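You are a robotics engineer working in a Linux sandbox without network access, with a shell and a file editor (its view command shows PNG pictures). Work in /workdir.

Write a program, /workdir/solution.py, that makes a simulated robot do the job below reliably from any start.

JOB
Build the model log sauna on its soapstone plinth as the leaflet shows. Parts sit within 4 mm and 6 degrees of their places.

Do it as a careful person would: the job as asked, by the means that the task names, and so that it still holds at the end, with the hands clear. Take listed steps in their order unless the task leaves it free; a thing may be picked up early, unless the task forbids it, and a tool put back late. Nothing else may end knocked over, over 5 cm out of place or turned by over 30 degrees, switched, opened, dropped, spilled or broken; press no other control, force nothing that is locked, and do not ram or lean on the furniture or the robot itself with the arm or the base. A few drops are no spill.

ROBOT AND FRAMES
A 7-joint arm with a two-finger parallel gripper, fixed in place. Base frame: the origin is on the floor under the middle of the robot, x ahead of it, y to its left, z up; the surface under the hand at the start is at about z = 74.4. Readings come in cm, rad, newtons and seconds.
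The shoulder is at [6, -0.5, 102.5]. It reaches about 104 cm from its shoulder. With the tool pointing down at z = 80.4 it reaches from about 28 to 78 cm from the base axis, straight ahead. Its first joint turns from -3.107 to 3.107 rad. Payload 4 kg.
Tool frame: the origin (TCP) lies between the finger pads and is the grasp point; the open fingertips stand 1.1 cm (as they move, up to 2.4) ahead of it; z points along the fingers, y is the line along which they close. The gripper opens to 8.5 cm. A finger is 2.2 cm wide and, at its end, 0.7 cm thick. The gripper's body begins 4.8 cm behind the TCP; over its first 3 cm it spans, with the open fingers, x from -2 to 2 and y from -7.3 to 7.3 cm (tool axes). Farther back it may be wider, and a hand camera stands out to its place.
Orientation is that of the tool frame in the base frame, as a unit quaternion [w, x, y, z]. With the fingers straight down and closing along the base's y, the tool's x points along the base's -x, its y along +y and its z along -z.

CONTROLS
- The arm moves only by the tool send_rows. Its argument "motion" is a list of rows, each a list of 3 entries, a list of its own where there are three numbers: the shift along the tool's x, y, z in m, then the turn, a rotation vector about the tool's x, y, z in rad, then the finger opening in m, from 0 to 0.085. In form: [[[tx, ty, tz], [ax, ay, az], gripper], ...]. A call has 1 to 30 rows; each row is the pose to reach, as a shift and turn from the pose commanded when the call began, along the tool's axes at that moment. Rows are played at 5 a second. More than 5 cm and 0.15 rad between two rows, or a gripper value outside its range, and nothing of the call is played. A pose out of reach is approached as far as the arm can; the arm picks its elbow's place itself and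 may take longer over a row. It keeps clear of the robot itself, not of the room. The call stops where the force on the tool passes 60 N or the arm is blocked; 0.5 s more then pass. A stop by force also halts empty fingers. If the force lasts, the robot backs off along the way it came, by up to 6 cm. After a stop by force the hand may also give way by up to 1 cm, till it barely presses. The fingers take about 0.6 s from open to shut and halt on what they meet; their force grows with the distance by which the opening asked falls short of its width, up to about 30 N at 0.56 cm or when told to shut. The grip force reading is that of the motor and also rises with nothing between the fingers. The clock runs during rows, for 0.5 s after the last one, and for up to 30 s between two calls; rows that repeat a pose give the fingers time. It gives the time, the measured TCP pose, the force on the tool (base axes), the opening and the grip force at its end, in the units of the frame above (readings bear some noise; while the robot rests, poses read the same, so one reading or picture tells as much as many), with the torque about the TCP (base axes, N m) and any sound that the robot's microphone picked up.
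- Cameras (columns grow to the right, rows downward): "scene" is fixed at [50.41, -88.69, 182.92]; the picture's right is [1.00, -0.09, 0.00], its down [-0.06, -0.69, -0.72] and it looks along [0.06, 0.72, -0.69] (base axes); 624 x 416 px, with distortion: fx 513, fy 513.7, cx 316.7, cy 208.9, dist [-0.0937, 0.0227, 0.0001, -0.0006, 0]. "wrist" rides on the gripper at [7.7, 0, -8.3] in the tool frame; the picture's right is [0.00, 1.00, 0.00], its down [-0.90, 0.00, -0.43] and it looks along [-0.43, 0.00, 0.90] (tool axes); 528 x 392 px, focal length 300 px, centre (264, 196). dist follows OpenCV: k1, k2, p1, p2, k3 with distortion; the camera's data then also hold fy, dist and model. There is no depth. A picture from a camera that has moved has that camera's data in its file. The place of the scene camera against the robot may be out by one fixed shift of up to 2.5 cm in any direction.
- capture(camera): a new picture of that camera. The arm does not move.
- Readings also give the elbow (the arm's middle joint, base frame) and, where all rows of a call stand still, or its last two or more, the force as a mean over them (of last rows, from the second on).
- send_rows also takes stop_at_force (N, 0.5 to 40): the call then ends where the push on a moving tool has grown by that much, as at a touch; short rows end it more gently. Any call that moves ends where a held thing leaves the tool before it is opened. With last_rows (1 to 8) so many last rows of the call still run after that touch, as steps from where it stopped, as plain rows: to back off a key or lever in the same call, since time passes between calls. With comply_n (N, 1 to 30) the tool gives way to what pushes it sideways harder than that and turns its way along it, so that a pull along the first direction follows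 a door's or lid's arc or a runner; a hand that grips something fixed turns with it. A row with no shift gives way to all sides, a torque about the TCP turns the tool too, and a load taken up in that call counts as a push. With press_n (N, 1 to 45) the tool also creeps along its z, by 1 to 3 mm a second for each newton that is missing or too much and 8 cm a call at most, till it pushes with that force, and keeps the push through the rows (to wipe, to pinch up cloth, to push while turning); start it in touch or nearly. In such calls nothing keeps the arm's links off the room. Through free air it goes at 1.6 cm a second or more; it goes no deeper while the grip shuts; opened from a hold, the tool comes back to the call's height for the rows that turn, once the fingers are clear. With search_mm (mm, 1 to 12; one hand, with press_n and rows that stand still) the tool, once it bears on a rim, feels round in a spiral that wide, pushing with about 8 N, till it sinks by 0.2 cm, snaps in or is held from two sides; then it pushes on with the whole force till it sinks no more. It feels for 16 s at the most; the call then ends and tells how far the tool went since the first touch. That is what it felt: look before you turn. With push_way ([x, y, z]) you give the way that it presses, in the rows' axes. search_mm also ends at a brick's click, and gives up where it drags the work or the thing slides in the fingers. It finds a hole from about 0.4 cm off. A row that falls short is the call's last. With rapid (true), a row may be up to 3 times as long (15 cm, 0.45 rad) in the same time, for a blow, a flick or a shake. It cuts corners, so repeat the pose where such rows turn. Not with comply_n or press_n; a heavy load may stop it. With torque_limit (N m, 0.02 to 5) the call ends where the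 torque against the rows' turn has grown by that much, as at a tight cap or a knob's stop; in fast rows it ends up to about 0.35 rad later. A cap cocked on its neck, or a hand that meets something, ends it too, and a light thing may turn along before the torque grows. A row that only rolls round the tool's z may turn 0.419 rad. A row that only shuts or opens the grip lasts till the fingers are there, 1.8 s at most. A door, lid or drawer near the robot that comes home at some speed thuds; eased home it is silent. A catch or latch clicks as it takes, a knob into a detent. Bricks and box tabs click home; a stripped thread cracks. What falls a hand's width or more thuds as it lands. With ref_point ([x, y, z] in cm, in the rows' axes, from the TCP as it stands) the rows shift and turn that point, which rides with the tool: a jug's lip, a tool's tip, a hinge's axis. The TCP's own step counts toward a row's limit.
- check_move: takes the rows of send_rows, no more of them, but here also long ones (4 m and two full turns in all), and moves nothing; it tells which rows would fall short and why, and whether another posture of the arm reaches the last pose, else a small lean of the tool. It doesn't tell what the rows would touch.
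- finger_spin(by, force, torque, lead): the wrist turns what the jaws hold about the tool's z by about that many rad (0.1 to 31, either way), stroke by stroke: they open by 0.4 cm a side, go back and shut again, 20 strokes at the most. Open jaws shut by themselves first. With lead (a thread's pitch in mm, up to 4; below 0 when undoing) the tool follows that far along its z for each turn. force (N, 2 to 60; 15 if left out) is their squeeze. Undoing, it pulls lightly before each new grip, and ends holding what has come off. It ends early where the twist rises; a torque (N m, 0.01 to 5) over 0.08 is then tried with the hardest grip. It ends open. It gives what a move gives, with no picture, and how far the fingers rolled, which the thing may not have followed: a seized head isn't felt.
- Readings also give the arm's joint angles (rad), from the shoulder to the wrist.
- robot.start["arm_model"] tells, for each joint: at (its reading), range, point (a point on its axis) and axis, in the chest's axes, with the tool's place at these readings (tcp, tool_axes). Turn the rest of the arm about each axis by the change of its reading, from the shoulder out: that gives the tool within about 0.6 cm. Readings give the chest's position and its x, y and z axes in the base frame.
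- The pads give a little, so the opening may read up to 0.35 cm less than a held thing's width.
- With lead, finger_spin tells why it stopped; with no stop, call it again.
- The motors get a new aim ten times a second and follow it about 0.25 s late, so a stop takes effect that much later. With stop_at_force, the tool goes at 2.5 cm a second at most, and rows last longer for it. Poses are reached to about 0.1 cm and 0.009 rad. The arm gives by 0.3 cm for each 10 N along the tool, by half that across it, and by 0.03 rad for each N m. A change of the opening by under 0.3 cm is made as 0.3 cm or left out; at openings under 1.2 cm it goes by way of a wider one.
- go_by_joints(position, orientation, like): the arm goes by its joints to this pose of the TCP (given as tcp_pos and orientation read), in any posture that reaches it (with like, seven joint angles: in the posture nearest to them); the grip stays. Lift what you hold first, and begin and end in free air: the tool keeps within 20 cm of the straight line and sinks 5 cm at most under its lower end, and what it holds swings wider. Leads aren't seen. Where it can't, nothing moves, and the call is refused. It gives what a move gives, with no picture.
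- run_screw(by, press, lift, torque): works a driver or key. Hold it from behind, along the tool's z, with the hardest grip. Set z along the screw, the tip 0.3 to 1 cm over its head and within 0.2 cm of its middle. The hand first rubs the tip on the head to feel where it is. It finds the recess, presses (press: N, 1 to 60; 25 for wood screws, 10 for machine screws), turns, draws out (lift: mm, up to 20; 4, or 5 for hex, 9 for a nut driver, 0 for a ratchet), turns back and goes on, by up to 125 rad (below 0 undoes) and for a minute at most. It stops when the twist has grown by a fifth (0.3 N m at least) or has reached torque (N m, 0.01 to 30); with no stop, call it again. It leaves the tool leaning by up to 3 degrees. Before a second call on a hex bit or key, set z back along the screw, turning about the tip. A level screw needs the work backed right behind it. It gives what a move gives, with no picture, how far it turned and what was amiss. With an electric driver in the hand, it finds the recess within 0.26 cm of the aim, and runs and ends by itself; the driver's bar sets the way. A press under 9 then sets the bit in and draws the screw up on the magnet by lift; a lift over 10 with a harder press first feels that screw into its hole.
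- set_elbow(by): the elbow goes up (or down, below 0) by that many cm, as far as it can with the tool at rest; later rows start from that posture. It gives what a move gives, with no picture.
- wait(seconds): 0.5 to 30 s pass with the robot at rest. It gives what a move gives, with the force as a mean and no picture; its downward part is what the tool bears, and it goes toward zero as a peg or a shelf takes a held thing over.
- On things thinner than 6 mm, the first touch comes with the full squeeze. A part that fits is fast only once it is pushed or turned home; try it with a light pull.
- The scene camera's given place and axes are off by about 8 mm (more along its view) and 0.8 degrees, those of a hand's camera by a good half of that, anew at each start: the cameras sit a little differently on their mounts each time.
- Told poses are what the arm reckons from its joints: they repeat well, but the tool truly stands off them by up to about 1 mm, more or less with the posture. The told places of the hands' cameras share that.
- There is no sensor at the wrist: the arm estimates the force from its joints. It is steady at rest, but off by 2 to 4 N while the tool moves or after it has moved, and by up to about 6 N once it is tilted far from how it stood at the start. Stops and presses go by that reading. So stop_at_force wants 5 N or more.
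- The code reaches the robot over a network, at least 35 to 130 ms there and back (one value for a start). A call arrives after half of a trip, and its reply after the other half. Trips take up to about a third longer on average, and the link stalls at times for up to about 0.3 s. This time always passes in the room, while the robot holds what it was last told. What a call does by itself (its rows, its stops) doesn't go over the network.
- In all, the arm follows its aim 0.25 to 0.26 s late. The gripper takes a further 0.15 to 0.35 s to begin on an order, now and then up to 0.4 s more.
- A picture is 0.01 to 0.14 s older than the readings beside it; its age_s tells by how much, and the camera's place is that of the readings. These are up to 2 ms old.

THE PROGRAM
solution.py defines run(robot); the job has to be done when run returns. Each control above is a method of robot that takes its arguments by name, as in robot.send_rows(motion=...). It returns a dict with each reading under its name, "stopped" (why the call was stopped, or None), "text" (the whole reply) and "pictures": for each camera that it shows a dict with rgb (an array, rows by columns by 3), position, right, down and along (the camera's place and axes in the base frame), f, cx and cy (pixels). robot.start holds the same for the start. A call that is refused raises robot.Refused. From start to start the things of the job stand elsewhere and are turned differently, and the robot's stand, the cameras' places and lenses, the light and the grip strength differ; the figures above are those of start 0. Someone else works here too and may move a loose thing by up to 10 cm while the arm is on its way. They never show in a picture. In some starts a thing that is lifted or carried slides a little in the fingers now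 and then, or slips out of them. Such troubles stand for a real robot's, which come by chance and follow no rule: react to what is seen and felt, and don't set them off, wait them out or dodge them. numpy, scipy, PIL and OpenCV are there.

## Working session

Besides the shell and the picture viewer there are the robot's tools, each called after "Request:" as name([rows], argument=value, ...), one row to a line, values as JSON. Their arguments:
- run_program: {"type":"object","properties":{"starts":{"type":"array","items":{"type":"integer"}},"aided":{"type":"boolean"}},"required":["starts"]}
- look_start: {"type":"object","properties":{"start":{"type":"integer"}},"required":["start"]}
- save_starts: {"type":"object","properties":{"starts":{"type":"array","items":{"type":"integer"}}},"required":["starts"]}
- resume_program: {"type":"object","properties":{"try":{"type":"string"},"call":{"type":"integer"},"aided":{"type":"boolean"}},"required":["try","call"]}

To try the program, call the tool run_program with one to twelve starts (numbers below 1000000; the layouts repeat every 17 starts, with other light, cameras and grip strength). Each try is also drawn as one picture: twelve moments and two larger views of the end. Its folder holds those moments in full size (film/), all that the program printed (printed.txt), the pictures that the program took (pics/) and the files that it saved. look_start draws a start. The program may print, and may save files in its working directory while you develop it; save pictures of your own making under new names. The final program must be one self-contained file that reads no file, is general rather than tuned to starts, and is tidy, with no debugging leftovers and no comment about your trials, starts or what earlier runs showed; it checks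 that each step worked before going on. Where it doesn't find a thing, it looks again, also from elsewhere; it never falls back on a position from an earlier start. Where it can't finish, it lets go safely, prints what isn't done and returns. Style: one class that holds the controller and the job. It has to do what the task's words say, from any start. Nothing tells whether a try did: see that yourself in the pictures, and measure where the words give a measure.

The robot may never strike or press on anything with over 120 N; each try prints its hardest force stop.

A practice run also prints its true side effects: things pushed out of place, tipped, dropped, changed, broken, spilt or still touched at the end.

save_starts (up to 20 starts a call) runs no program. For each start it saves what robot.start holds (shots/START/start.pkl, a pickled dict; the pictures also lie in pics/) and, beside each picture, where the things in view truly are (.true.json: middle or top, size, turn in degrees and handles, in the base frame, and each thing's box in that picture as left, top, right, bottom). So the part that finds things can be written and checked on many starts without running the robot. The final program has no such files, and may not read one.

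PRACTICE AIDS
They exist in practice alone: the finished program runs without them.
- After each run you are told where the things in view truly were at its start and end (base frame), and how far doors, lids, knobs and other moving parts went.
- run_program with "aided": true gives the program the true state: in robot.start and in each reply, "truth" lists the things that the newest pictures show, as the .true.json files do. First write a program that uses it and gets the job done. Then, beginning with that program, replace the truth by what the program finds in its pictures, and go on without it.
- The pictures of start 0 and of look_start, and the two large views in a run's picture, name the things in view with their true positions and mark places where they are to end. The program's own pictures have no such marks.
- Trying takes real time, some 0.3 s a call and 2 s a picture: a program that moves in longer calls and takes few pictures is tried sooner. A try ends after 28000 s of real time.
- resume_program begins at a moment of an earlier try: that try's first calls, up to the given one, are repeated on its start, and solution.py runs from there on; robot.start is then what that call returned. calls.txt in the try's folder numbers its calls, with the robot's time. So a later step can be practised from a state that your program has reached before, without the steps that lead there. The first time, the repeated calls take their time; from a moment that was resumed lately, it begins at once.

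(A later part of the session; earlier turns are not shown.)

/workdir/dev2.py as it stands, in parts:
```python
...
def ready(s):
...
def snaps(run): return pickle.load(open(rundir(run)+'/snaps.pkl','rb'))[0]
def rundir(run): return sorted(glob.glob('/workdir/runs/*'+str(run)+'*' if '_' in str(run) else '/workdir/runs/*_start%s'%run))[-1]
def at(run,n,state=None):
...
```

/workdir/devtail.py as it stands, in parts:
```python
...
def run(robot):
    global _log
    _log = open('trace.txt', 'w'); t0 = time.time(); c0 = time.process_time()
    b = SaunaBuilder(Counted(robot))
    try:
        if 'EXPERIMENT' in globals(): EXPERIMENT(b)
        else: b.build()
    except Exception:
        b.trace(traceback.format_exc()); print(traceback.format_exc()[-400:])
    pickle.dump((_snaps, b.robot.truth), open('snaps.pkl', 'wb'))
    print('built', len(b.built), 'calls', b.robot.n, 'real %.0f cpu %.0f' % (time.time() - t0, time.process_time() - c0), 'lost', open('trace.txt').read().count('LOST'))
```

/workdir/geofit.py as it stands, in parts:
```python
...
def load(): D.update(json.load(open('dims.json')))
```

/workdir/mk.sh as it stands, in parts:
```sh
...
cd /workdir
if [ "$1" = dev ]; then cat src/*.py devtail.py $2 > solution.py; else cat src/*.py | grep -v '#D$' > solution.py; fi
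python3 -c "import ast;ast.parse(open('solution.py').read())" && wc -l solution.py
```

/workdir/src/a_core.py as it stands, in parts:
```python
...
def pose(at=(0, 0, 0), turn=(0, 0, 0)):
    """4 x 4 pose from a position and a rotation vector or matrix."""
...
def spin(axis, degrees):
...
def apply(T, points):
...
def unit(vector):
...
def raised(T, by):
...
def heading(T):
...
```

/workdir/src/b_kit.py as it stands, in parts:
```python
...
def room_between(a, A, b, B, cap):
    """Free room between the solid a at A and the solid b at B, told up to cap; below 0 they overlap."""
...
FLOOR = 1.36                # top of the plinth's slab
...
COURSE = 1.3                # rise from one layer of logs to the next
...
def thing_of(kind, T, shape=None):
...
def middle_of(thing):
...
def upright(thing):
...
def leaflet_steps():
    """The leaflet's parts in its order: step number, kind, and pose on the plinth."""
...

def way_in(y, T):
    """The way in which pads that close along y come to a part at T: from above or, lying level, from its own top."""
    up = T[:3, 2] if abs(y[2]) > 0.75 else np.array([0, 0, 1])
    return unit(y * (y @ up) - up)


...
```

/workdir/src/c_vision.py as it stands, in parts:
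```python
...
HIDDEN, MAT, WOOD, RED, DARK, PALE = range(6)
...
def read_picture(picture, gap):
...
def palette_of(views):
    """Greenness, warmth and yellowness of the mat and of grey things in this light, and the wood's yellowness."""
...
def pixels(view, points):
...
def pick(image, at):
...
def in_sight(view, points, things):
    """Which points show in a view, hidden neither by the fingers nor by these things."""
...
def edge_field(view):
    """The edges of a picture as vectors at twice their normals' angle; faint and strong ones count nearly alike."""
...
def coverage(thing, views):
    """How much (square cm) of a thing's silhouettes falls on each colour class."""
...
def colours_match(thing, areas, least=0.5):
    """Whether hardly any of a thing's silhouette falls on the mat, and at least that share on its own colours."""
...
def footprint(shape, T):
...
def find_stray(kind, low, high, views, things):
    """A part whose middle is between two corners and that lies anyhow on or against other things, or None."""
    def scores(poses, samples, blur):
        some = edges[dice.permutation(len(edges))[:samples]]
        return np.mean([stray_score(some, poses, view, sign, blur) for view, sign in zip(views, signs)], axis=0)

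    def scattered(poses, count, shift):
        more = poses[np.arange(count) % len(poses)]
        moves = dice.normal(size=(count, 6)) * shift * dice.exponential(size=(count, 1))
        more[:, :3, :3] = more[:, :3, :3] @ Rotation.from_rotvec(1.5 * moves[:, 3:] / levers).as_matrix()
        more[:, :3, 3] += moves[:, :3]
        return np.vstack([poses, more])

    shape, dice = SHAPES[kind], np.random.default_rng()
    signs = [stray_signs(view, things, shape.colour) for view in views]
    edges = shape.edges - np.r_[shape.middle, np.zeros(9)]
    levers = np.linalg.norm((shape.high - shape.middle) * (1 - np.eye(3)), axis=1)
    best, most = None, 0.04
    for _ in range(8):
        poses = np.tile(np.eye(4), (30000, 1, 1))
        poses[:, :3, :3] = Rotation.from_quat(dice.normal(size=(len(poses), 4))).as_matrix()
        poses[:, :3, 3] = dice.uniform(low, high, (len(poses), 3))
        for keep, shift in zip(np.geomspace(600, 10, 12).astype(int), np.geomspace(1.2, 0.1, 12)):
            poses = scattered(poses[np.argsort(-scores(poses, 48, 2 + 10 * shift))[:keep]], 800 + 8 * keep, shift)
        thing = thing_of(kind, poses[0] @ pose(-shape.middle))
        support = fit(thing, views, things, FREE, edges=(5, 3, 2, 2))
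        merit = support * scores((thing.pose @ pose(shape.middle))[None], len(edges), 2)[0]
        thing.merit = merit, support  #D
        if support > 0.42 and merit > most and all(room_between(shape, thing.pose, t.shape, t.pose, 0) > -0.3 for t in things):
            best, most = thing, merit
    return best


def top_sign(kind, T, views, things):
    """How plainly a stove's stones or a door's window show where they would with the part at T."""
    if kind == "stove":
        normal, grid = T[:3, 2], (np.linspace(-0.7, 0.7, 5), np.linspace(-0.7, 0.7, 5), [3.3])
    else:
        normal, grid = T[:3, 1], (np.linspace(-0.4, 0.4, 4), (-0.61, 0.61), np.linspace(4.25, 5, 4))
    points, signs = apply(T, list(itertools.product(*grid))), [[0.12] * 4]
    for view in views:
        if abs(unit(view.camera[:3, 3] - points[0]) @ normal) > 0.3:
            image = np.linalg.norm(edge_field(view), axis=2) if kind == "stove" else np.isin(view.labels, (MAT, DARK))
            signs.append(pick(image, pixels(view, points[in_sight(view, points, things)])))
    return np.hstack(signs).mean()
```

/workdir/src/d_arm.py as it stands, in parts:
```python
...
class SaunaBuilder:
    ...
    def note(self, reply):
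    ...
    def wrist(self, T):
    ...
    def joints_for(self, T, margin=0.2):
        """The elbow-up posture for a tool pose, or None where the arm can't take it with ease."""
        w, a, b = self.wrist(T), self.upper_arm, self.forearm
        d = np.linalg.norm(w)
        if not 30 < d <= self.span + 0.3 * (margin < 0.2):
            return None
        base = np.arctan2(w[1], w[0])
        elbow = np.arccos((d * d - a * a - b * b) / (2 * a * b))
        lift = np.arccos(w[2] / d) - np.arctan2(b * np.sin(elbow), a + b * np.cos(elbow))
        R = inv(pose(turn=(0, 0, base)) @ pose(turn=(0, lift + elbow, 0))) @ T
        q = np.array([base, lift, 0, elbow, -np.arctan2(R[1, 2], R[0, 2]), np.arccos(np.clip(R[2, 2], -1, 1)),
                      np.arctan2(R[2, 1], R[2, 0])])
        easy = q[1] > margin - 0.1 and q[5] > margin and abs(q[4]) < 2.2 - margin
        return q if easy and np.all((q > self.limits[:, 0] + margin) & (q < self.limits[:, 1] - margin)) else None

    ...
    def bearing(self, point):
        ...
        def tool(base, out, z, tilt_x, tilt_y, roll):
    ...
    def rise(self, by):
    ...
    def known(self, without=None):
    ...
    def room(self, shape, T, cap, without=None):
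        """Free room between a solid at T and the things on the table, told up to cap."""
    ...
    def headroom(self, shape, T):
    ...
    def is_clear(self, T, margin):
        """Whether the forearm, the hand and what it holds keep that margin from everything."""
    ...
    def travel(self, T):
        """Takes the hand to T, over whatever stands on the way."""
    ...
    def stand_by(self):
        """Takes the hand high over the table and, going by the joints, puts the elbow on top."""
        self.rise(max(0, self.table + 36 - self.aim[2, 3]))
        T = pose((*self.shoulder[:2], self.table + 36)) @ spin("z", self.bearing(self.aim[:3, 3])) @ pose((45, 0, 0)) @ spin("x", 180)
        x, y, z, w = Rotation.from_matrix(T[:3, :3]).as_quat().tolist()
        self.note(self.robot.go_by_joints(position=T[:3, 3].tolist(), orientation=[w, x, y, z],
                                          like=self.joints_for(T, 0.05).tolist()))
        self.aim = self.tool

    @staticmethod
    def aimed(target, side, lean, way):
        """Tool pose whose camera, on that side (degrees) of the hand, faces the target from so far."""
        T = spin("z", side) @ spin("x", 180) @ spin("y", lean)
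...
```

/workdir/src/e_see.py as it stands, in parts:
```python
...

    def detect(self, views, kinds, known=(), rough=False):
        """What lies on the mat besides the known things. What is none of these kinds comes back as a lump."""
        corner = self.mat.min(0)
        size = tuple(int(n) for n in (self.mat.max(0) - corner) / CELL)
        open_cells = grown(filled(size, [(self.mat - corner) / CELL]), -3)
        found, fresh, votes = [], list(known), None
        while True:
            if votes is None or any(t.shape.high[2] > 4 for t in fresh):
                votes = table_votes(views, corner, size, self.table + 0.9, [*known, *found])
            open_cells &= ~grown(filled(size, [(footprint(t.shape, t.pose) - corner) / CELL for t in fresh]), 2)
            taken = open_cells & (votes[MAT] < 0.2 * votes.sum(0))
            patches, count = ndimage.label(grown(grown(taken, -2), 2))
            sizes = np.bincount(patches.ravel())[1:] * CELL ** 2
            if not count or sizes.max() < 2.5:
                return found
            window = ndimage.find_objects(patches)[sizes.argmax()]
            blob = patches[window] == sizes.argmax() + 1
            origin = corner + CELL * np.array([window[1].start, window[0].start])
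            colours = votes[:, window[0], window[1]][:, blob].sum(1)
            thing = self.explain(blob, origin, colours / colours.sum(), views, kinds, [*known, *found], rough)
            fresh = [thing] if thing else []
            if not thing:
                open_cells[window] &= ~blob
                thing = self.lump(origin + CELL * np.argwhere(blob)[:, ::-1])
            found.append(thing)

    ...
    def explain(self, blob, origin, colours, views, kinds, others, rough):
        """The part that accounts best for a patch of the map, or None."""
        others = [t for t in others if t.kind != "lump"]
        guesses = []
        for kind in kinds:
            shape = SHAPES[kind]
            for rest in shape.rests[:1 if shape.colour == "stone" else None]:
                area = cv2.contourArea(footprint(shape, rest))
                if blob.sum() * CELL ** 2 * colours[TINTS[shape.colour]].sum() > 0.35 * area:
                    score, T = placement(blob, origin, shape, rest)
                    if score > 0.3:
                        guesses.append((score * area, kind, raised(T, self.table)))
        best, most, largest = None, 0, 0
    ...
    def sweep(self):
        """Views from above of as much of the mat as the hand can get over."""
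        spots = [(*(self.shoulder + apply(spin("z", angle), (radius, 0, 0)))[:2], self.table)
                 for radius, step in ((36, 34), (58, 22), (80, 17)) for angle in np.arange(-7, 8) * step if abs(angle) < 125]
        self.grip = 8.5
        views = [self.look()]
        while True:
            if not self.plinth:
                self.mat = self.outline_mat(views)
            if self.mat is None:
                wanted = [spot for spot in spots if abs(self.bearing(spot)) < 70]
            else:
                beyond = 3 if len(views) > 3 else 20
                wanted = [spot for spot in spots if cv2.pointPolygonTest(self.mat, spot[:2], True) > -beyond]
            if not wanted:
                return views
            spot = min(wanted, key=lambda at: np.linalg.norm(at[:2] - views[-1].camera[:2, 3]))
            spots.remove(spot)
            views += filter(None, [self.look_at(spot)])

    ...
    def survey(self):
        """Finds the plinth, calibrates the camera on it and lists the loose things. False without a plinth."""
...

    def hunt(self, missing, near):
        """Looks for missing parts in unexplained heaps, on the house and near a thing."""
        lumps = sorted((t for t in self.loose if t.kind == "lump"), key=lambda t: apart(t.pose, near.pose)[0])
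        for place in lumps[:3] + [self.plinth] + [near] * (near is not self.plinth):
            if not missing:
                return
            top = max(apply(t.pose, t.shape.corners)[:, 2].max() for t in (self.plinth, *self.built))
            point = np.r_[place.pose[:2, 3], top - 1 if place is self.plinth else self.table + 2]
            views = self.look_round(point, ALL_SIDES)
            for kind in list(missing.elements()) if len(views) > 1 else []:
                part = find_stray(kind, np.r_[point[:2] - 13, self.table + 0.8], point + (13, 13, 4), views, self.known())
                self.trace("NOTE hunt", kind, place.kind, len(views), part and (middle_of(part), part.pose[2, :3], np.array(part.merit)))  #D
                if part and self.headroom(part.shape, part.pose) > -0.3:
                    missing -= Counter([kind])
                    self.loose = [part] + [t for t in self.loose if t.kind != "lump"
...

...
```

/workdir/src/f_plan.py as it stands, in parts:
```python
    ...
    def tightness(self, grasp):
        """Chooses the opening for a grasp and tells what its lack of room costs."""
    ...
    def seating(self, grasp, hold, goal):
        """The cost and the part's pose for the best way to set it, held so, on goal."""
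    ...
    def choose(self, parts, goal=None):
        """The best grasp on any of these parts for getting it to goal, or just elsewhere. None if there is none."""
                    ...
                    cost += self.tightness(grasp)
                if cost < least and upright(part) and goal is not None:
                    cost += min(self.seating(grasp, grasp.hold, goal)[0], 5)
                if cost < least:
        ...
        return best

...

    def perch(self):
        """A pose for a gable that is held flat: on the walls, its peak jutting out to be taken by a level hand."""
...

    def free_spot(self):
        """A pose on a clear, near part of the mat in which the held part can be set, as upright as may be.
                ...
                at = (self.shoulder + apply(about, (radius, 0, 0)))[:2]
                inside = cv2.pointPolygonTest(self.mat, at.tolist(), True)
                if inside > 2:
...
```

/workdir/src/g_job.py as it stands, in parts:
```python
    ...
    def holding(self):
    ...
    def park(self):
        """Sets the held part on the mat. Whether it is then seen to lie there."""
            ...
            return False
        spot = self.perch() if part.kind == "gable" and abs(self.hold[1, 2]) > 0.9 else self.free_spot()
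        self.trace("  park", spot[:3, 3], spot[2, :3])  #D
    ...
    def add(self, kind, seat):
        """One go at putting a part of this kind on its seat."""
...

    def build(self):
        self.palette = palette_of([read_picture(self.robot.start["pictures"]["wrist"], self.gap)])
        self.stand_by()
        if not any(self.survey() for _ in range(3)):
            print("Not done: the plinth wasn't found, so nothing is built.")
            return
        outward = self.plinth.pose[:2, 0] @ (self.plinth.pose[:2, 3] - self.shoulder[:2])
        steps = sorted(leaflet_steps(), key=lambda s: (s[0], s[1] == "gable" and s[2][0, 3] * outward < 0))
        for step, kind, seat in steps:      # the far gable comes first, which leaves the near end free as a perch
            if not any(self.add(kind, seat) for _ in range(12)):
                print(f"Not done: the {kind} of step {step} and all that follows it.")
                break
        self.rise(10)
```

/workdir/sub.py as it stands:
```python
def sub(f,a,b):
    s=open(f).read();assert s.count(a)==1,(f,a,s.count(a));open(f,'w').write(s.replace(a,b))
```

View /workdir/v/m.png

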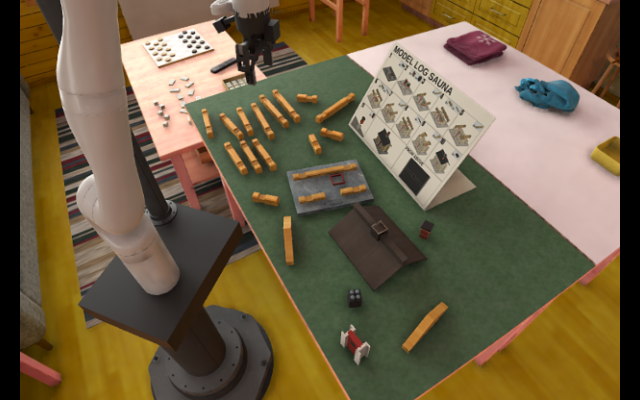

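```bash
cd /workdir && cat > p1.py <<'E'
from sub import sub
sub('src/d_arm.py','''        if not 30 < d <= self.span + 0.3 * (margin < 0.2):
            return None
''','''        by_the_stand = w[2] < 0 and w[0] < 3 and (np.hypot(w[0], w[1]) < 40 or w[0] < -0.5 * abs(w[1]))
        if by_the_stand or not 30 < d <= self.span + 0.3 * (margin < 0.2):
            return None
''')
sub('src/f_plan.py','''            if cost < least and upright(part) and goal is not None:
''' .replace("            if","                if",1),'''                if cost < least and held_flat(grasp):
                    cost += 4 * (not self.perches(grasp, grasp.hold))
                if cost < least and upright(part) and goal is not None:
''')
s=open('src/f_plan.py').read()
a=s.index('    def perch(self):');b=s.index('    def free_spot')
s=s[:a]+'''    def perches(self, grasp, hold):
        """Poses, with their costs, in which a gable that is held flat can lie on the finished walls, its peak jutting out."""
        found = []
        for end, shift in itertools.product((0, 180), (0, -1, 1)) if sum(t.kind == "long log" for t in self.built) == 4 else []:
            T = self.plinth.pose @ spin("z", end) @ pose((6.5, shift, FLOOR + 6 * COURSE + 2.16)) @ spin("z", 90) @ spin("x", 90)
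            cost, spot = self.seating(grasp, hold, T)
            if spot is not None and self.room(grasp.part.shape, raised(spot, 1), 0.5, grasp.part) >= 0.5:
                found.append((cost + abs(shift), spot))
        return found

    def perch(self):
        """The perch from which a level hand can best take the held gable by its faces; failing that, a spot on the mat."""
        best, least = None, np.inf
        for cost, spot in self.perches(self.grasp, self.hold):
            grasp = self.choose([thing_of("gable", spot)])
            if grasp and not held_flat(grasp) and cost + grasp.cost < least:
                best, least = spot, cost + grasp.cost
        return self.free_spot() if best is None else best

'''+s[b:]
open('src/f_plan.py','w').write(s)
sub('src/g_job.py','''self.perch() if part.kind == "gable" and abs(self.hold[1, 2]) > 0.9 else''','''self.perch() if held_flat(self.grasp) else''')
sub('src/b_kit.py','''def way_in(y, T):''','''def held_flat(grasp):
    """Whether the pads hold a gable by its foot and its peak, so that it can't be stood up."""
    return grasp.part.kind == "gable" and abs(grasp.hold[1, 2]) > 0.9


def way_in(y, T):''')
E
python3 p1.py; cat > t26.py <<'E'
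from dev2 import *
for s in range(102,119):
    b,V,S=ready(s)
    b.loose=b.detect(V,['leaflet','roof'],[b.plinth],rough=True);b.loose=[t for t in b.loose if t.kind!='lump']
    steps=leaflet_steps()
    out=[]
    outward = b.plinth.pose[:2, 0] @ (b.plinth.pose[:2, 3] - b.shoulder[:2])
    for end in ((180,0) if outward>0 else (0,180)):
        b.built=[thing_of(k,b.plinth.pose@T) for _,k,T in steps[:16]+[steps[16 if end==0 else 17]]]
        best=[]
        for shift in (0,-1,1):
            T=b.plinth.pose @ spin("z", end) @ pose((6.5, shift, FLOOR + 6 * COURSE + 2.16)) @ spin("z", 90) @ spin("x", 90)
            g=b.choose([thing_of('gable',T)],None)
            if g and g.width<5:
                over=raised(pose(-4*g.tool[:3,2])@g.tool,5);w=b.wrist(over)
            best.append(None if not g or g.width>5 else '%.1f/%.1f/%d%d r%d b%d'%(g.cost,b.tightness(g),b.is_clear(over,.5),b.joints_for(over,.05) is not None,np.hypot(*w[:2]),np.degrees(np.arctan2(w[1],w[0]))))
        out.append(best)
    print(s,round((heading(b.plinth.pose)-b.bearing(b.plinth.pose[:3,3])+180)%360-180),round(np.hypot(*(b.plinth.pose[:2,3]-b.shoulder[:2]))),out,flush=True)
E
time python3 t26.py
```

```text
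102 -60 50 [['0.0/0.0/11 r48 b64', '0.0/0.0/11 r49 b64', '0.0/0.0/11 r47 b65'], ['2.5/0.0/11 r60 b-36', '2.5/0.0/11 r60 b-37', '2.5/0.0/11 r61 b-35']]
103 -170 56 [['1.0/0.0/10 r25 b-19', '1.0/0.0/10 r24 b-18', '1.0/0.0/10 r25 b-20'], [None, None, None]]
104 -88 52 [['0.8/0.0/11 r61 b80', '0.8/0.0/11 r61 b80', '0.8/0.0/11 r60 b81'], ['1.0/0.0/11 r60 b-14', '1.0/0.0/11 r60 b-14', '1.0/0.0/11 r61 b-13']]
105 -81 56 [['0.5/0.0/11 r61 b84', '0.5/0.0/11 r62 b84', '0.5/0.0/11 r60 b85'], ['1.5/0.0/11 r63 b-6', '1.5/0.0/11 r62 b-7', '1.5/0.0/11 r63 b-5']]
106 -75 51 [['0.0/0.0/11 r59 b73', '0.2/0.0/11 r57 b74', '0.0/0.0/11 r58 b73'], ['1.8/0.0/11 r60 b-22', '1.8/0.0/11 r60 b-23', '1.8/0.0/11 r61 b-21']]
107 -85 54 [['0.8/0.0/11 r59 b87', '0.8/0.0/11 r60 b86', '0.8/0.0/11 r59 b87'], ['1.2/0.0/11 r61 b-6', '1.2/0.0/11 r61 b-7', '1.2/0.0/11 r62 b-6']]
108 3 53 [['1.8/0.0/10 r26 b-17', '2.0/0.0/11 r28 b-15', '1.8/0.0/10 r27 b-18'], [None, None, None]]
109 -82 56 [['0.5/0.0/11 r62 b86', '0.5/0.0/11 r63 b86', '0.5/0.0/11 r61 b87'], ['1.5/0.0/11 r62 b-3', '1.5/0.0/11 r61 b-4', '1.5/0.0/11 r62 b-3']]
110 -69 52 [['0.0/0.0/11 r56 b67', '0.0/0.0/11 r57 b66', '0.0/0.0/11 r55 b68'], ['2.0/0.0/11 r61 b-28', '2.0/0.0/11 r61 b-29', '2.0/0.0/11 r62 b-27']]
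111 -85 56 [['0.8/0.0/11 r61 b82', '0.8/0.0/11 r62 b82', '0.8/0.0/11 r60 b83'], ['1.2/0.0/11 r63 b-8', '1.2/0.0/11 r62 b-9', '1.2/0.0/11 r63 b-7']]
112 -72 55 [['0.0/0.0/11 r59 b76', '0.0/0.0/11 r60 b75', '0.0/0.0/11 r59 b76'], ['2.0/0.0/11 r62 b-15', '2.0/0.0/11 r61 b-16', '1.8/0.0/11 r65 b-14']]
113 -22 50 [['2.0/0.0/11 r43 b111', '2.0/0.0/11 r44 b111', '2.0/0.0/11 r42 b111'], [None, None, None]]
114 -81 54 [['0.5/0.0/11 r60 b89', '0.5/0.0/11 r61 b88', '0.5/0.0/11 r59 b89'], ['1.5/0.0/11 r61 b-3', '1.5/0.0/11 r60 b-4', '1.5/0.0/11 r62 b-3']]
115 -83 52 [['0.5/0.0/11 r59 b81', '0.5/0.0/11 r60 b81', '0.5/0.0/11 r59 b82'], ['1.2/0.0/11 r61 b-13', '1.2/0.0/11 r60 b-14', '1.2/0.0/11 r61 b-13']]
116 -80 57 [['0.5/0.0/11 r61 b78', '0.5/0.0/11 r62 b77', '0.5/0.0/11 r60 b78'], ['1.5/0.0/11 r64 b-11', '1.5/0.0/11 r63 b-12', '1.5/0.0/11 r64 b-11']]
117 -84 50 [['0.8/0.0/11 r56 b97', '0.8/0.0/11 r57 b96', '0.5/0.0/11 r58 b96'], ['1.2/0.0/11 r59 b-2', '1.2/0.0/11 r58 b-3', '1.2/0.0/11 r59 b-2']]
118 -74 57 [['0.2/0.0/11 r59 b76', '0.2/0.0/11 r60 b75', '0.0/0.0/11 r61 b75'], ['1.8/0.0/11 r64 b-14', '1.8/0.0/11 r64 b-14', '1.8/0.0/11 r65 b-13']]
real	0m20.582s
user	0m21.004s
sys	0m0.460s
```

```bash
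cd /workdir && cat t30.py; grep -n "NOTE top" runs/01[456]*/trace.txt | cut -c1-120
```

```text
from dev2 import *
SEED=0
exec(open('stray.py').read().replace('range(5)','range(1)').replace('print("   try','("   try'))
g=lambda *a: np.array(list(itertools.product(*a)))
BADGES={'stove':g(np.linspace(-.7,.7,5),np.linspace(-.7,.7,5),[3.3]),'door':g(np.linspace(-.4,.4,4),(-.61,.61),np.linspace(4.25,5,4))}
def ev(t,V,T):
    out=[]
    for f in (0,180):
        P=t.pose@pose(t.shape.middle)@spin('x',f)@pose(-t.shape.middle);pts=apply(P,BADGES[t.kind]);o=[]
        for v in V:
            a=pixels(v,pts[in_sight(v,pts,T)]);face=abs(unit(v.camera[:3,3]-pts[0])@P[:3,2 if t.kind=='stove' else 1])
            if len(a)>8 and face>.3:
                o.append('%.2f'%(pick(np.linalg.norm(edge_field(v),axis=2),a).mean() if t.kind=='stove' else np.isin(pick(v.labels,a),(MAT,DARK)).mean()))
        out.append(' '.join(o))
    return t.kind[0]+' '+' | '.join(out)
for s in range(102,119):
    b,V,S=ready(s);b.loose=b.detect(V,['leaflet','roof','door','stove','chimney','gable'],[b.plinth]);T=[t for t in b.things() if t.kind!='lump']
    print(s,[ev(t,best_views(V,t.pose[:3,3],3),T) for t in T if t.kind in BADGES],flush=True)
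for r,n,k in ((108,95,'stove'),(115,96,'stove'),(107,137,'stove'),(109,197,'door'),(113,203,'door')):
    run='015_start%d'%r;ns=[m for m in snaps(run) if m<n][-4:];V=[at(run,m)[1] for m in ns];b=at(run,ns[-1])[0];T=b.things()
    print(r,[ev(t,V,T) for t in T if t.kind==k])
for r in (110,114):
    run='015_start%d'%r;ns=list(snaps(run))[-7:]
    V=[at(run,n)[1] for n in ns];b=at(run,ns[-1])[0]
    t=find_stray('stove',b.plinth.pose[:3,3]+(0,0,1),V,b.things(),b.table);print(r,ev(t,V,b.things()+[t]))
runs/016_start104/trace.txt:15: 110 NOTE top [0.23 0.26]
runs/016_start107/trace.txt:13: 107 NOTE top [0.12 0.27]
runs/016_start108/trace.txt:13: 104 NOTE top [0.12 0.32]
runs/016_start109/trace.txt:13: 110 NOTE top [0.12 0.24]
runs/016_start109/trace.txt:25: 172 NOTE top [0.01 0.95]
runs/016_start110/trace.txt:15: 114 NOTE top [0.21 0.22]
runs/016_start111/trace.txt:13: 112 NOTE top [0.12 0.24]
runs/016_start114/trace.txt:27: 141 NOTE top [0.95 0.01]
```

```bash
cd /workdir && cat > t34.py <<'E'
from dev2 import *
tiles=[]
for r,n in ((104,110),(110,114),(107,107),(109,110)):
    run='016_start%d'%r;ns=[m for m in snaps(run) if m<=n][-4:];V=[at(run,m)[1] for m in ns];b=at(run,ns[-1])[0];T=b.known()
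    t=[t for t in T if t.kind=='stove'][0];row=[]
    tr=pickle.load(open(rundir(run)+'/snaps.pkl','rb'))[1]
    print(r,ns,middle_of(t),t.pose[2,:3],[x for m in ns for x in tr.get(m,[]) if 'stove' in x['name']][:1])
    for v in V:
        c=pixels(v,middle_of(t)).astype(int);im=cv2.resize(cv2.getRectSubPix(np.uint8(v.rgb),(100,100),tuple(map(float,c))),(250,250),interpolation=cv2.INTER_CUBIC)
        im=np.uint8(255*(im/255)**.6)
        for col,P in (((255,0,0),t.pose),((0,255,255),t.pose@pose((0,0,3.29))@spin('x',180))):
            pts=apply(P,list(itertools.product(np.linspace(-.7,.7,3),np.linspace(-.7,.7,3),[3.3])))
            for a in pixels(v,pts[in_sight(v,pts,T)]): cv2.circle(im,tuple(((a-c+50)*2.5).astype(int).tolist()),1,col,-1)
        row.append(im)
    tiles.append(np.hstack(row))
cv2.imwrite('v/m.png',np.vstack(tiles)[...,::-1])
E
python3 t34.py
```

```text
104 [103, 105, 108, 110] [49.762 13.573 74.608] [1. 0. 0.] []
110 [105, 107, 110, 114] [ 65.225 -15.496  75.383] [1. 0. 0.] []
107 [100, 102, 105, 107] [52.728 28.224 77.727] [-1.    -0.003  0.015] []
109 [103, 105, 108, 110] [51.074 35.657 77.534] [ 0.01  -0.034 -0.999] []
```

View /workdir/v/m.png

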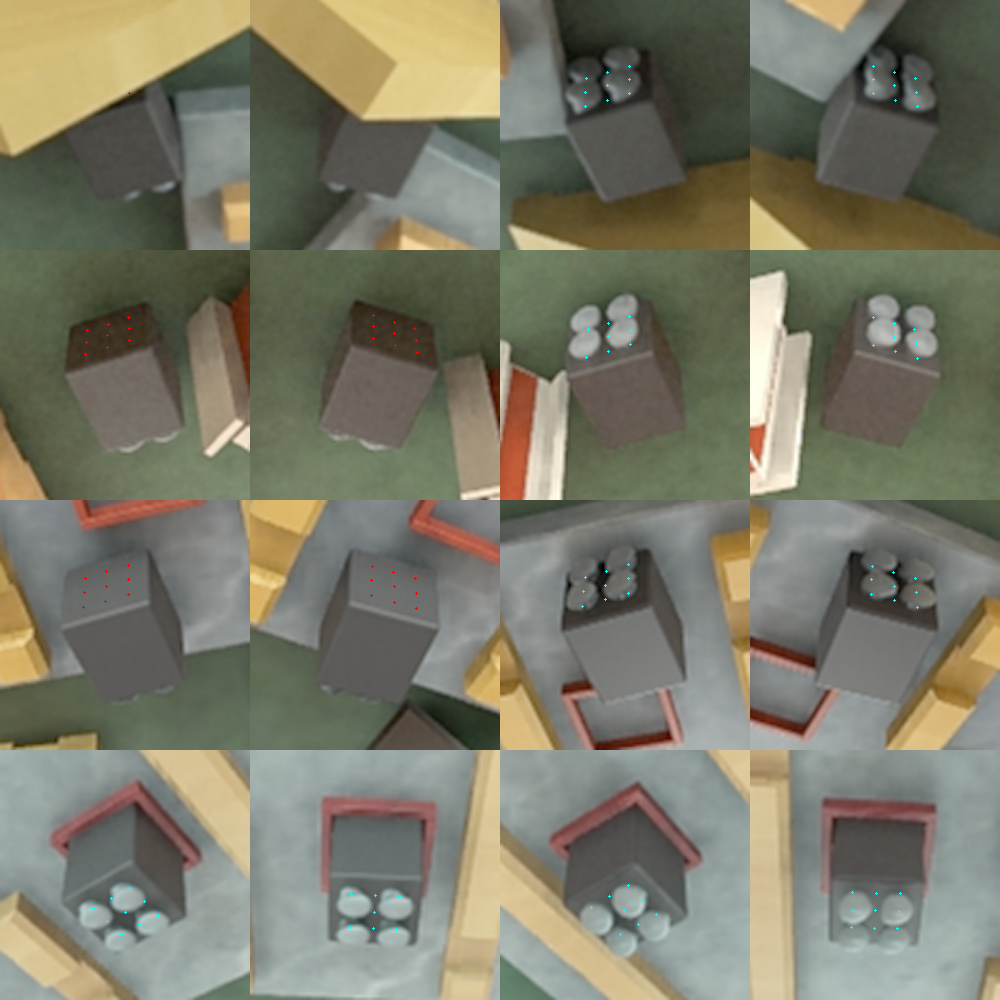

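```bash
cd /workdir && cat > p2.py <<'E'
from sub import sub
sub('src/c_vision.py','''    points, signs = apply(T, list(itertools.product(*grid))), [[0.12] * 4]
    for view in views:
        if abs(unit(view.camera[:3, 3] - points[0]) @ normal) > 0.3:
            image = np.linalg.norm(edge_field(view), axis=2) if kind == "stove" else np.isin(view.labels, (MAT, DARK))
            signs.append(pick(image, pixels(view, points[in_sight(view, points, things)])))
    return np.hstack(signs).mean()
''','''    points, signs = apply(T, list(itertools.product(*grid))), [0.08]
    for view in views:
        at = pixels(view, points[in_sight(view, points, things)])
        if len(at) > 12 and abs(unit(view.camera[:3, 3] - points[0]) @ normal) > 0.3:
            signs.append(pick(view.light, at).std() if kind == "stove" else np.isin(pick(view.labels, at), (MAT, DARK)).mean())
    return np.mean(signs)
''')
E
python3 p2.py; cat > t35.py <<'E'
from dev2 import *
for R,r,n,k in ((16,104,110,'stove'),(16,110,114,'stove'),(16,107,107,'stove'),(16,109,110,'stove'),(16,108,104,'stove'),(16,111,112,'stove'),(16,109,172,'door'),(16,114,141,'door'),(15,108,94,'stove'),(15,115,95,'stove'),(15,107,136,'stove'),(15,109,196,'door'),(15,113,202,'door')):
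    run='0%d_start%d'%(R,r);ns=[m for m in snaps(run) if m<=n][-4:];V=[at(run,m)[1] for m in ns];b=at(run,ns[-1])[0];T=b.known()
    for t in [t for t in T if t.kind==k]:
        print(run,k,np.array([top_sign(k,P,V,T) for P in (t.pose,t.pose@pose((0,0,t.shape.high[2]))@spin('x',180))]))
E
python3 t35.py; grep "NOTE hunt" runs/016_*/trace.txt | grep -v None | sed 's/array//g; s/runs.016_start//; s/.trace.txt//; s/[(),]//g; s/  */ /g' | awk '{k=$1" "$5; c[k]++; if (c[k]<=4) print}' | cut -c1-130
```

```text
016_start104 stove [0.08  0.341]
016_start110 stove [0.068 0.321]
016_start107 stove [0.062 0.307]
016_start109 stove [0.08  0.326]
016_start108 stove [0.08  0.309]
016_start111 stove [0.08  0.306]
016_start109 door [0.016 0.816]
016_start114 door [0.77 0.02]
015_start108 stove [0.08 0.08]
015_start115 stove [0.08 0.08]
015_start107 stove [0.247 0.08 ]
015_start109 door [0.08 0.08]
015_start113 door [0.816 0.016]
104: 526 NOTE hunt stub log lump 7 [53.94 14.97 74.89] [0.2 0.98 0.03] [0.22 0.68]
104: 732 NOTE hunt gable plinth 7 [44.29 32.5 86.59] [0. 0.01 1. ] [0.18 0.87]
104: 827 NOTE hunt chimney plinth 7 [49.43 28.61 92.48] [-0.01 -0.01 1. ] [0.08 0.66]
105: 271 NOTE hunt stub log plinth 7 [42.68 35.16 78.03] [ 0.01 -0.01 1. ] [0.06 0.66]
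105: 711 NOTE hunt chimney plinth 7 [51.56 33.24 92.99] [-0.03 0.93 -0.37] [0.15 0.62]
105: 762 NOTE hunt chimney plinth 7 [51.62 33.52 93. ] [ 0.06 -0.93 -0.36] [0.15 0.57]
105: 813 NOTE hunt chimney plinth 7 [51.6 33.47 93. ] [-0.05 0.93 -0.36] [0.15 0.6 ]
105: 864 NOTE hunt chimney plinth 7 [51.77 33.62 92.98] [ 0.94 0.1 -0.32] [0.15 0.6 ]
106: 131 NOTE hunt door plinth 7 [49.19 18.12 78.46] [-0. -0. 1.] [0.2 0.85]
106: 261 NOTE hunt long log plinth 7 [56.12 23.8 77.85] [-0. -0. -1.] [0.14 0.77]
106: 546 NOTE hunt gable gable 7 [56.16 16.78 85.33] [ 0. -0.93 0.38] [0.08 0.58]
106: 724 NOTE hunt chimney plinth 7 [53.35 20.89 94.1 ] [0. 0. 1.] [0.15 0.73]
107: 98 NOTE hunt stove plinth 7 [52.73 28.22 77.73] [-1. -0. 0.02] [0.27 0.83]
107: 923 NOTE hunt gable plinth 7 [50.46 31.4 87.88] [ 0. -0.1 0.99] [0.23 0.89]
107:1059 NOTE hunt chimney chimney 3 [32.74 33.42 79.57] [ 0.01 -0.02 1. ] [0.08 0.74]
107:1119 NOTE hunt chimney chimney 7 [15.88 38.18 74.73] [-0.58 0.62 0.52] [0.08 0.42]
107:1162 NOTE hunt chimney plinth 7 [24.54 30.82 81.33] [ 0.43 -0.41 -0.8 ] [0.07 0.44]
107:1206 NOTE hunt chimney plinth 7 [63.85 54.25 80.8 ] [-0.7 0.44 -0.56] [0.06 0.46]
107:1251 NOTE hunt chimney plinth 7 [64.91 54.55 79.61] [-0.08 -0.86 -0.5 ] [0.07 0.61]
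107:1303 NOTE hunt chimney plinth 7 [25.07 30.99 84.4 ] [-0.63 0.44 0.64] [0.06 0.43]
107:1362 NOTE hunt chimney chimney 7 [10.12 37.2 62.5 ] [-0.7 0.32 -0.64] [0.08 0.42]
107:1448 NOTE hunt chimney plinth 7 [17.65 31.72 71.24] [-0.19 0.4 -0.9 ] [0.07 0.45]
107:1491 NOTE hunt chimney plinth 7 [23.48 32.2 80.54] [ 0.33 -0.82 0.46] [0.07 0.48]
107:1550 NOTE hunt chimney chimney 7 [13.8 39.89 73.28] [ 0.17 -0.98 0.14] [0.09 0.42]
108: 96 NOTE hunt stove plinth 7 [48.92 37.23 78.64] [ 0.01 -0.01 -1. ] [0.22 0.78]
108: 193 NOTE hunt short log plinth 7 [41.3 29.81 77.7 ] [-0. -0.01 1. ] [0.19 0.77]
108: 294 NOTE hunt long log plinth 7 [43.11 37.85 79. ] [-0. 0.03 1. ] [0.11 0.74]
108: 606 NOTE hunt long log plinth 7 [49.33 31.31 84.12] [ 0. -0.01 -1. ] [0.14 0.78]
109: 101 NOTE hunt stove plinth 7 [51.07 35.66 77.53] [ 0.01 -0.03 -1. ] [0.12 0.82]
109: 160 NOTE hunt door plinth 7 [45.52 33.51 79.09] [ 0. 0. -1.] [0.22 0.86]
109: 243 NOTE hunt short log plinth 7 [50.6 31.8 78.32] [-0.07 -0.02 1. ] [0.19 0.79]
109: 629 NOTE hunt long log plinth 7 [45.13 34.22 84.88] [ 0. -0. 1.] [0.21 0.83]
109: 701 NOTE hunt gable plinth 7 [53.59 32.37 86.6 ] [-0. -0. 1.] [0.17 0.92]
110: 371 NOTE hunt stub log plinth 7 [49.75 14.93 82.71] [-0.26 0.11 0.96] [0.21 0.82]
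110: 706 NOTE hunt gable plinth 7 [59.84 9.26 86.13] [-0. -0. 1.] [0.16 0.88]
111: 103 NOTE hunt stove plinth 7 [50.44 29.73 78.03] [-0.03 -0.82 -0.58] [0.2 0.72]
111: 271 NOTE hunt stub log lump 7 [61.21 38.34 76.2 ] [-0.19 -0.98 0.09] [0.35 0.83]
111: 559 NOTE hunt long log plinth 7 [54.25 36.11 83.75] [-0. 0. -1.] [0.17 0.81]
113: 128 NOTE hunt door plinth 7 [37.26 37.6 78.28] [ 0. -0. 1.] [0.2 0.81]
113: 461 NOTE hunt long log plinth 7 [32.4 45.19 80.22] [ 0. -0.01 -1. ] [0.15 0.8 ]
113: 606 NOTE hunt gable plinth 7 [31.96 40.16 84.93] [ 0. 1. -0.01] [0.18 0.73]
113: 672 NOTE hunt gable plinth 7 [26.9 36.16 84.93] [0. 1. 0.02] [0.25 0.82]
113: 720 NOTE hunt gable plinth 7 [26.91 36.16 84.91] [-0. 1. 0.01] [0.26 0.84]
113: 768 NOTE hunt gable plinth 7 [26.92 36.17 84.94] [0. 1. 0.01] [0.26 0.82]
113:1008 NOTE hunt gable plinth 7 [26.92 36.16 84.92] [0. 1. 0.01] [0.27 0.84]
113:1056 NOTE hunt gable plinth 7 [26.91 36.17 84.91] [0. 1. 0.02] [0.26 0.83]
113:1104 NOTE hunt gable plinth 7 [26.9 36.17 84.91] [ 0. -1. 0.02] [0.26 0.82]
114: 130 NOTE hunt door lump 7 [59.81 33.21 76.39] [-0.01 -0.9 0.44] [0.3 0.83]
114: 364 NOTE hunt short log short log 7 [19.62 33.45 74.67] [0. 1. 0.] [0.13 0.78]
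114: 641 NOTE hunt short log lump 7 [19.63 33.45 74.7 ] [ 0. 1. -0.] [0.29 0.79]
114: 831 NOTE hunt gable lump 7 [55.56 14.64 74.68] [-0. 1. -0.] [0.36 0.86]
115: 124 NOTE hunt door plinth 7 [45.78 25.29 79.5 ] [-0. 0. 1.] [0.16 0.7 ]
115: 203 NOTE hunt short log lump 7 [56.03 17.78 75.78] [ 0. -1. -0.02] [0.16 0.59]
115: 439 NOTE hunt short log lump 7 [56.04 17.78 75.78] [ 0. -1. -0.03] [0.14 0.57]
115: 439 NOTE hunt gable lump 7 [58.72 9.37 77.84] [0. 0.02 1. ] [0.25 0.73]
115: 454 NOTE hunt long log plinth 7 [52.55 31.14 81.48] [-0. 0. -1.] [0.09 0.61]
```

```bash
cd /workdir && cat > p3.py <<'E'
from sub import sub
sub('src/c_vision.py','''    """A part whose middle is between two corners and that lies anyhow on or against other things, or None."""''',
'''    """Guesses at a part that lies anyhow, on or against other things, with its middle between two corners; best first."""''')
sub('src/c_vision.py','''    best, most = None, 0.04
    for _ in range(8):''','''    guesses = []
    for _ in range(8):''')
sub('src/c_vision.py','''        if support > 0.42 and merit > most and all(room_between(shape, thing.pose, t.shape, t.pose, 0) > -0.3 for t in things):
            best, most = thing, merit
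    return best
''','''        if support > 0.42 and merit > 0.04 and colours_match(thing, coverage(thing, views), 0):
            guesses.append((merit, thing))
    return [thing for _, thing in sorted(guesses, key=lambda guess: -guess[0])]
''')
sub('src/e_see.py','''                part = find_stray(kind, np.r_[point[:2] - 13, self.table + 0.8], point + (13, 13, 4), views, self.known())
''','''                guesses = find_stray(kind, np.r_[point[:2] - 13, self.table + 0.8], point + (13, 13, 4), views, self.known())
                part = next(filter(self.can_lie, guesses), None)
''')
sub('src/e_see.py','''                if part and self.headroom(part.shape, part.pose) > -0.3:
''','''                if part:
''')
sub('src/e_see.py','''    def hunt(self, missing, near):''','''    def can_lie(self, part):
        """Whether a part is over the mat and touches it or a known thing, without sinking into either."""
        rooms = [room_between(part.shape, part.pose, t.shape, t.pose, 0.3) for t in self.known()]
        return abs(min(self.headroom(part.shape, part.pose), *rooms)) < 0.3 and self.on_mat(middle_of(part)) > 0

    def hunt(self, missing, near):''')
sub('src/e_see.py','''    def detect(self, views''','''    def on_mat(self, point):
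        """How far a point is inside the mat's outline."""
        return cv2.pointPolygonTest(self.mat, (float(point[0]), float(point[1])), True)

    def detect(self, views''')
sub('src/e_see.py','cv2.pointPolygonTest(self.mat, spot[:2], True) > -beyond','self.on_mat(spot) > -beyond')
sub('src/f_plan.py','inside = cv2.pointPolygonTest(self.mat, at.tolist(), True)','inside = self.on_mat(at)')
sub('src/f_plan.py','''                if all(cv2.pointPolygonTest(self.mat, p.tolist(), True) > margin for p in footprint(shape, T)) \\
                        and self.room(shape, T, margin) >= margin:''','''                if min(map(self.on_mat, footprint(shape, T))) > margin and self.room(shape, T, margin) >= margin:''')
sub('src/d_arm.py','''        self.note(self.robot.go_by_joints(position=T[:3, 3].tolist(), orientation=[w, x, y, z],
                                          like=self.joints_for(T, 0.05).tolist()))
        self.aim = self.tool
''','''        try:
            self.note(self.robot.go_by_joints(position=T[:3, 3].tolist(), orientation=[w, x, y, z],
                                              like=self.joints_for(T, 0.05).tolist()))
            self.aim = self.tool
        except self.robot.Refused:
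            self.travel(T)
''')
s=open('src/g_job.py').read()
a=s.index('    def build(self):')
s=s[:a]+'''    def build(self):
        self.palette = palette_of([read_picture(self.robot.start["pictures"]["wrist"], self.gap)])
        self.stand_by()
        if not any(self.survey() for _ in range(3)):
            print("The plinth wasn't found.")
            return
        outward = self.plinth.pose[:2, 0] @ (self.plinth.pose[:2, 3] - self.shoulder[:2])
        steps = sorted(leaflet_steps(), key=lambda s: (s[0], s[1] == "gable" and s[2][0, 3] * outward < 0))
        for _, kind, seat in steps:         # the far gable comes first, which leaves the near end free as a perch
            if not any(self.add(kind, seat) for _ in range(12)):
                return

    def work(self):
        """Builds as much as can be built, ends with the hand empty and clear, and tells what is left to do."""
        try:
            self.build()
        except self.robot.Refused as refusal:
            print("The robot refused a call:", refusal)
            if self.holding():
                self.park()
        self.rise(10)
        left = [f"{kind} (step {step})" for step, kind, _ in leaflet_steps()[len(self.built):]]
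        print("Not done: " + ", ".join(left) if left else "The sauna is built.")
'''
open('src/g_job.py','w').write(s)
sub('src/z_run.py','.build()','.work()')
sub('devtail.py','else: b.build()','else: b.work()')
E
python3 p3.py && ./mk.sh dev
```

```text
1624 solution.py
```

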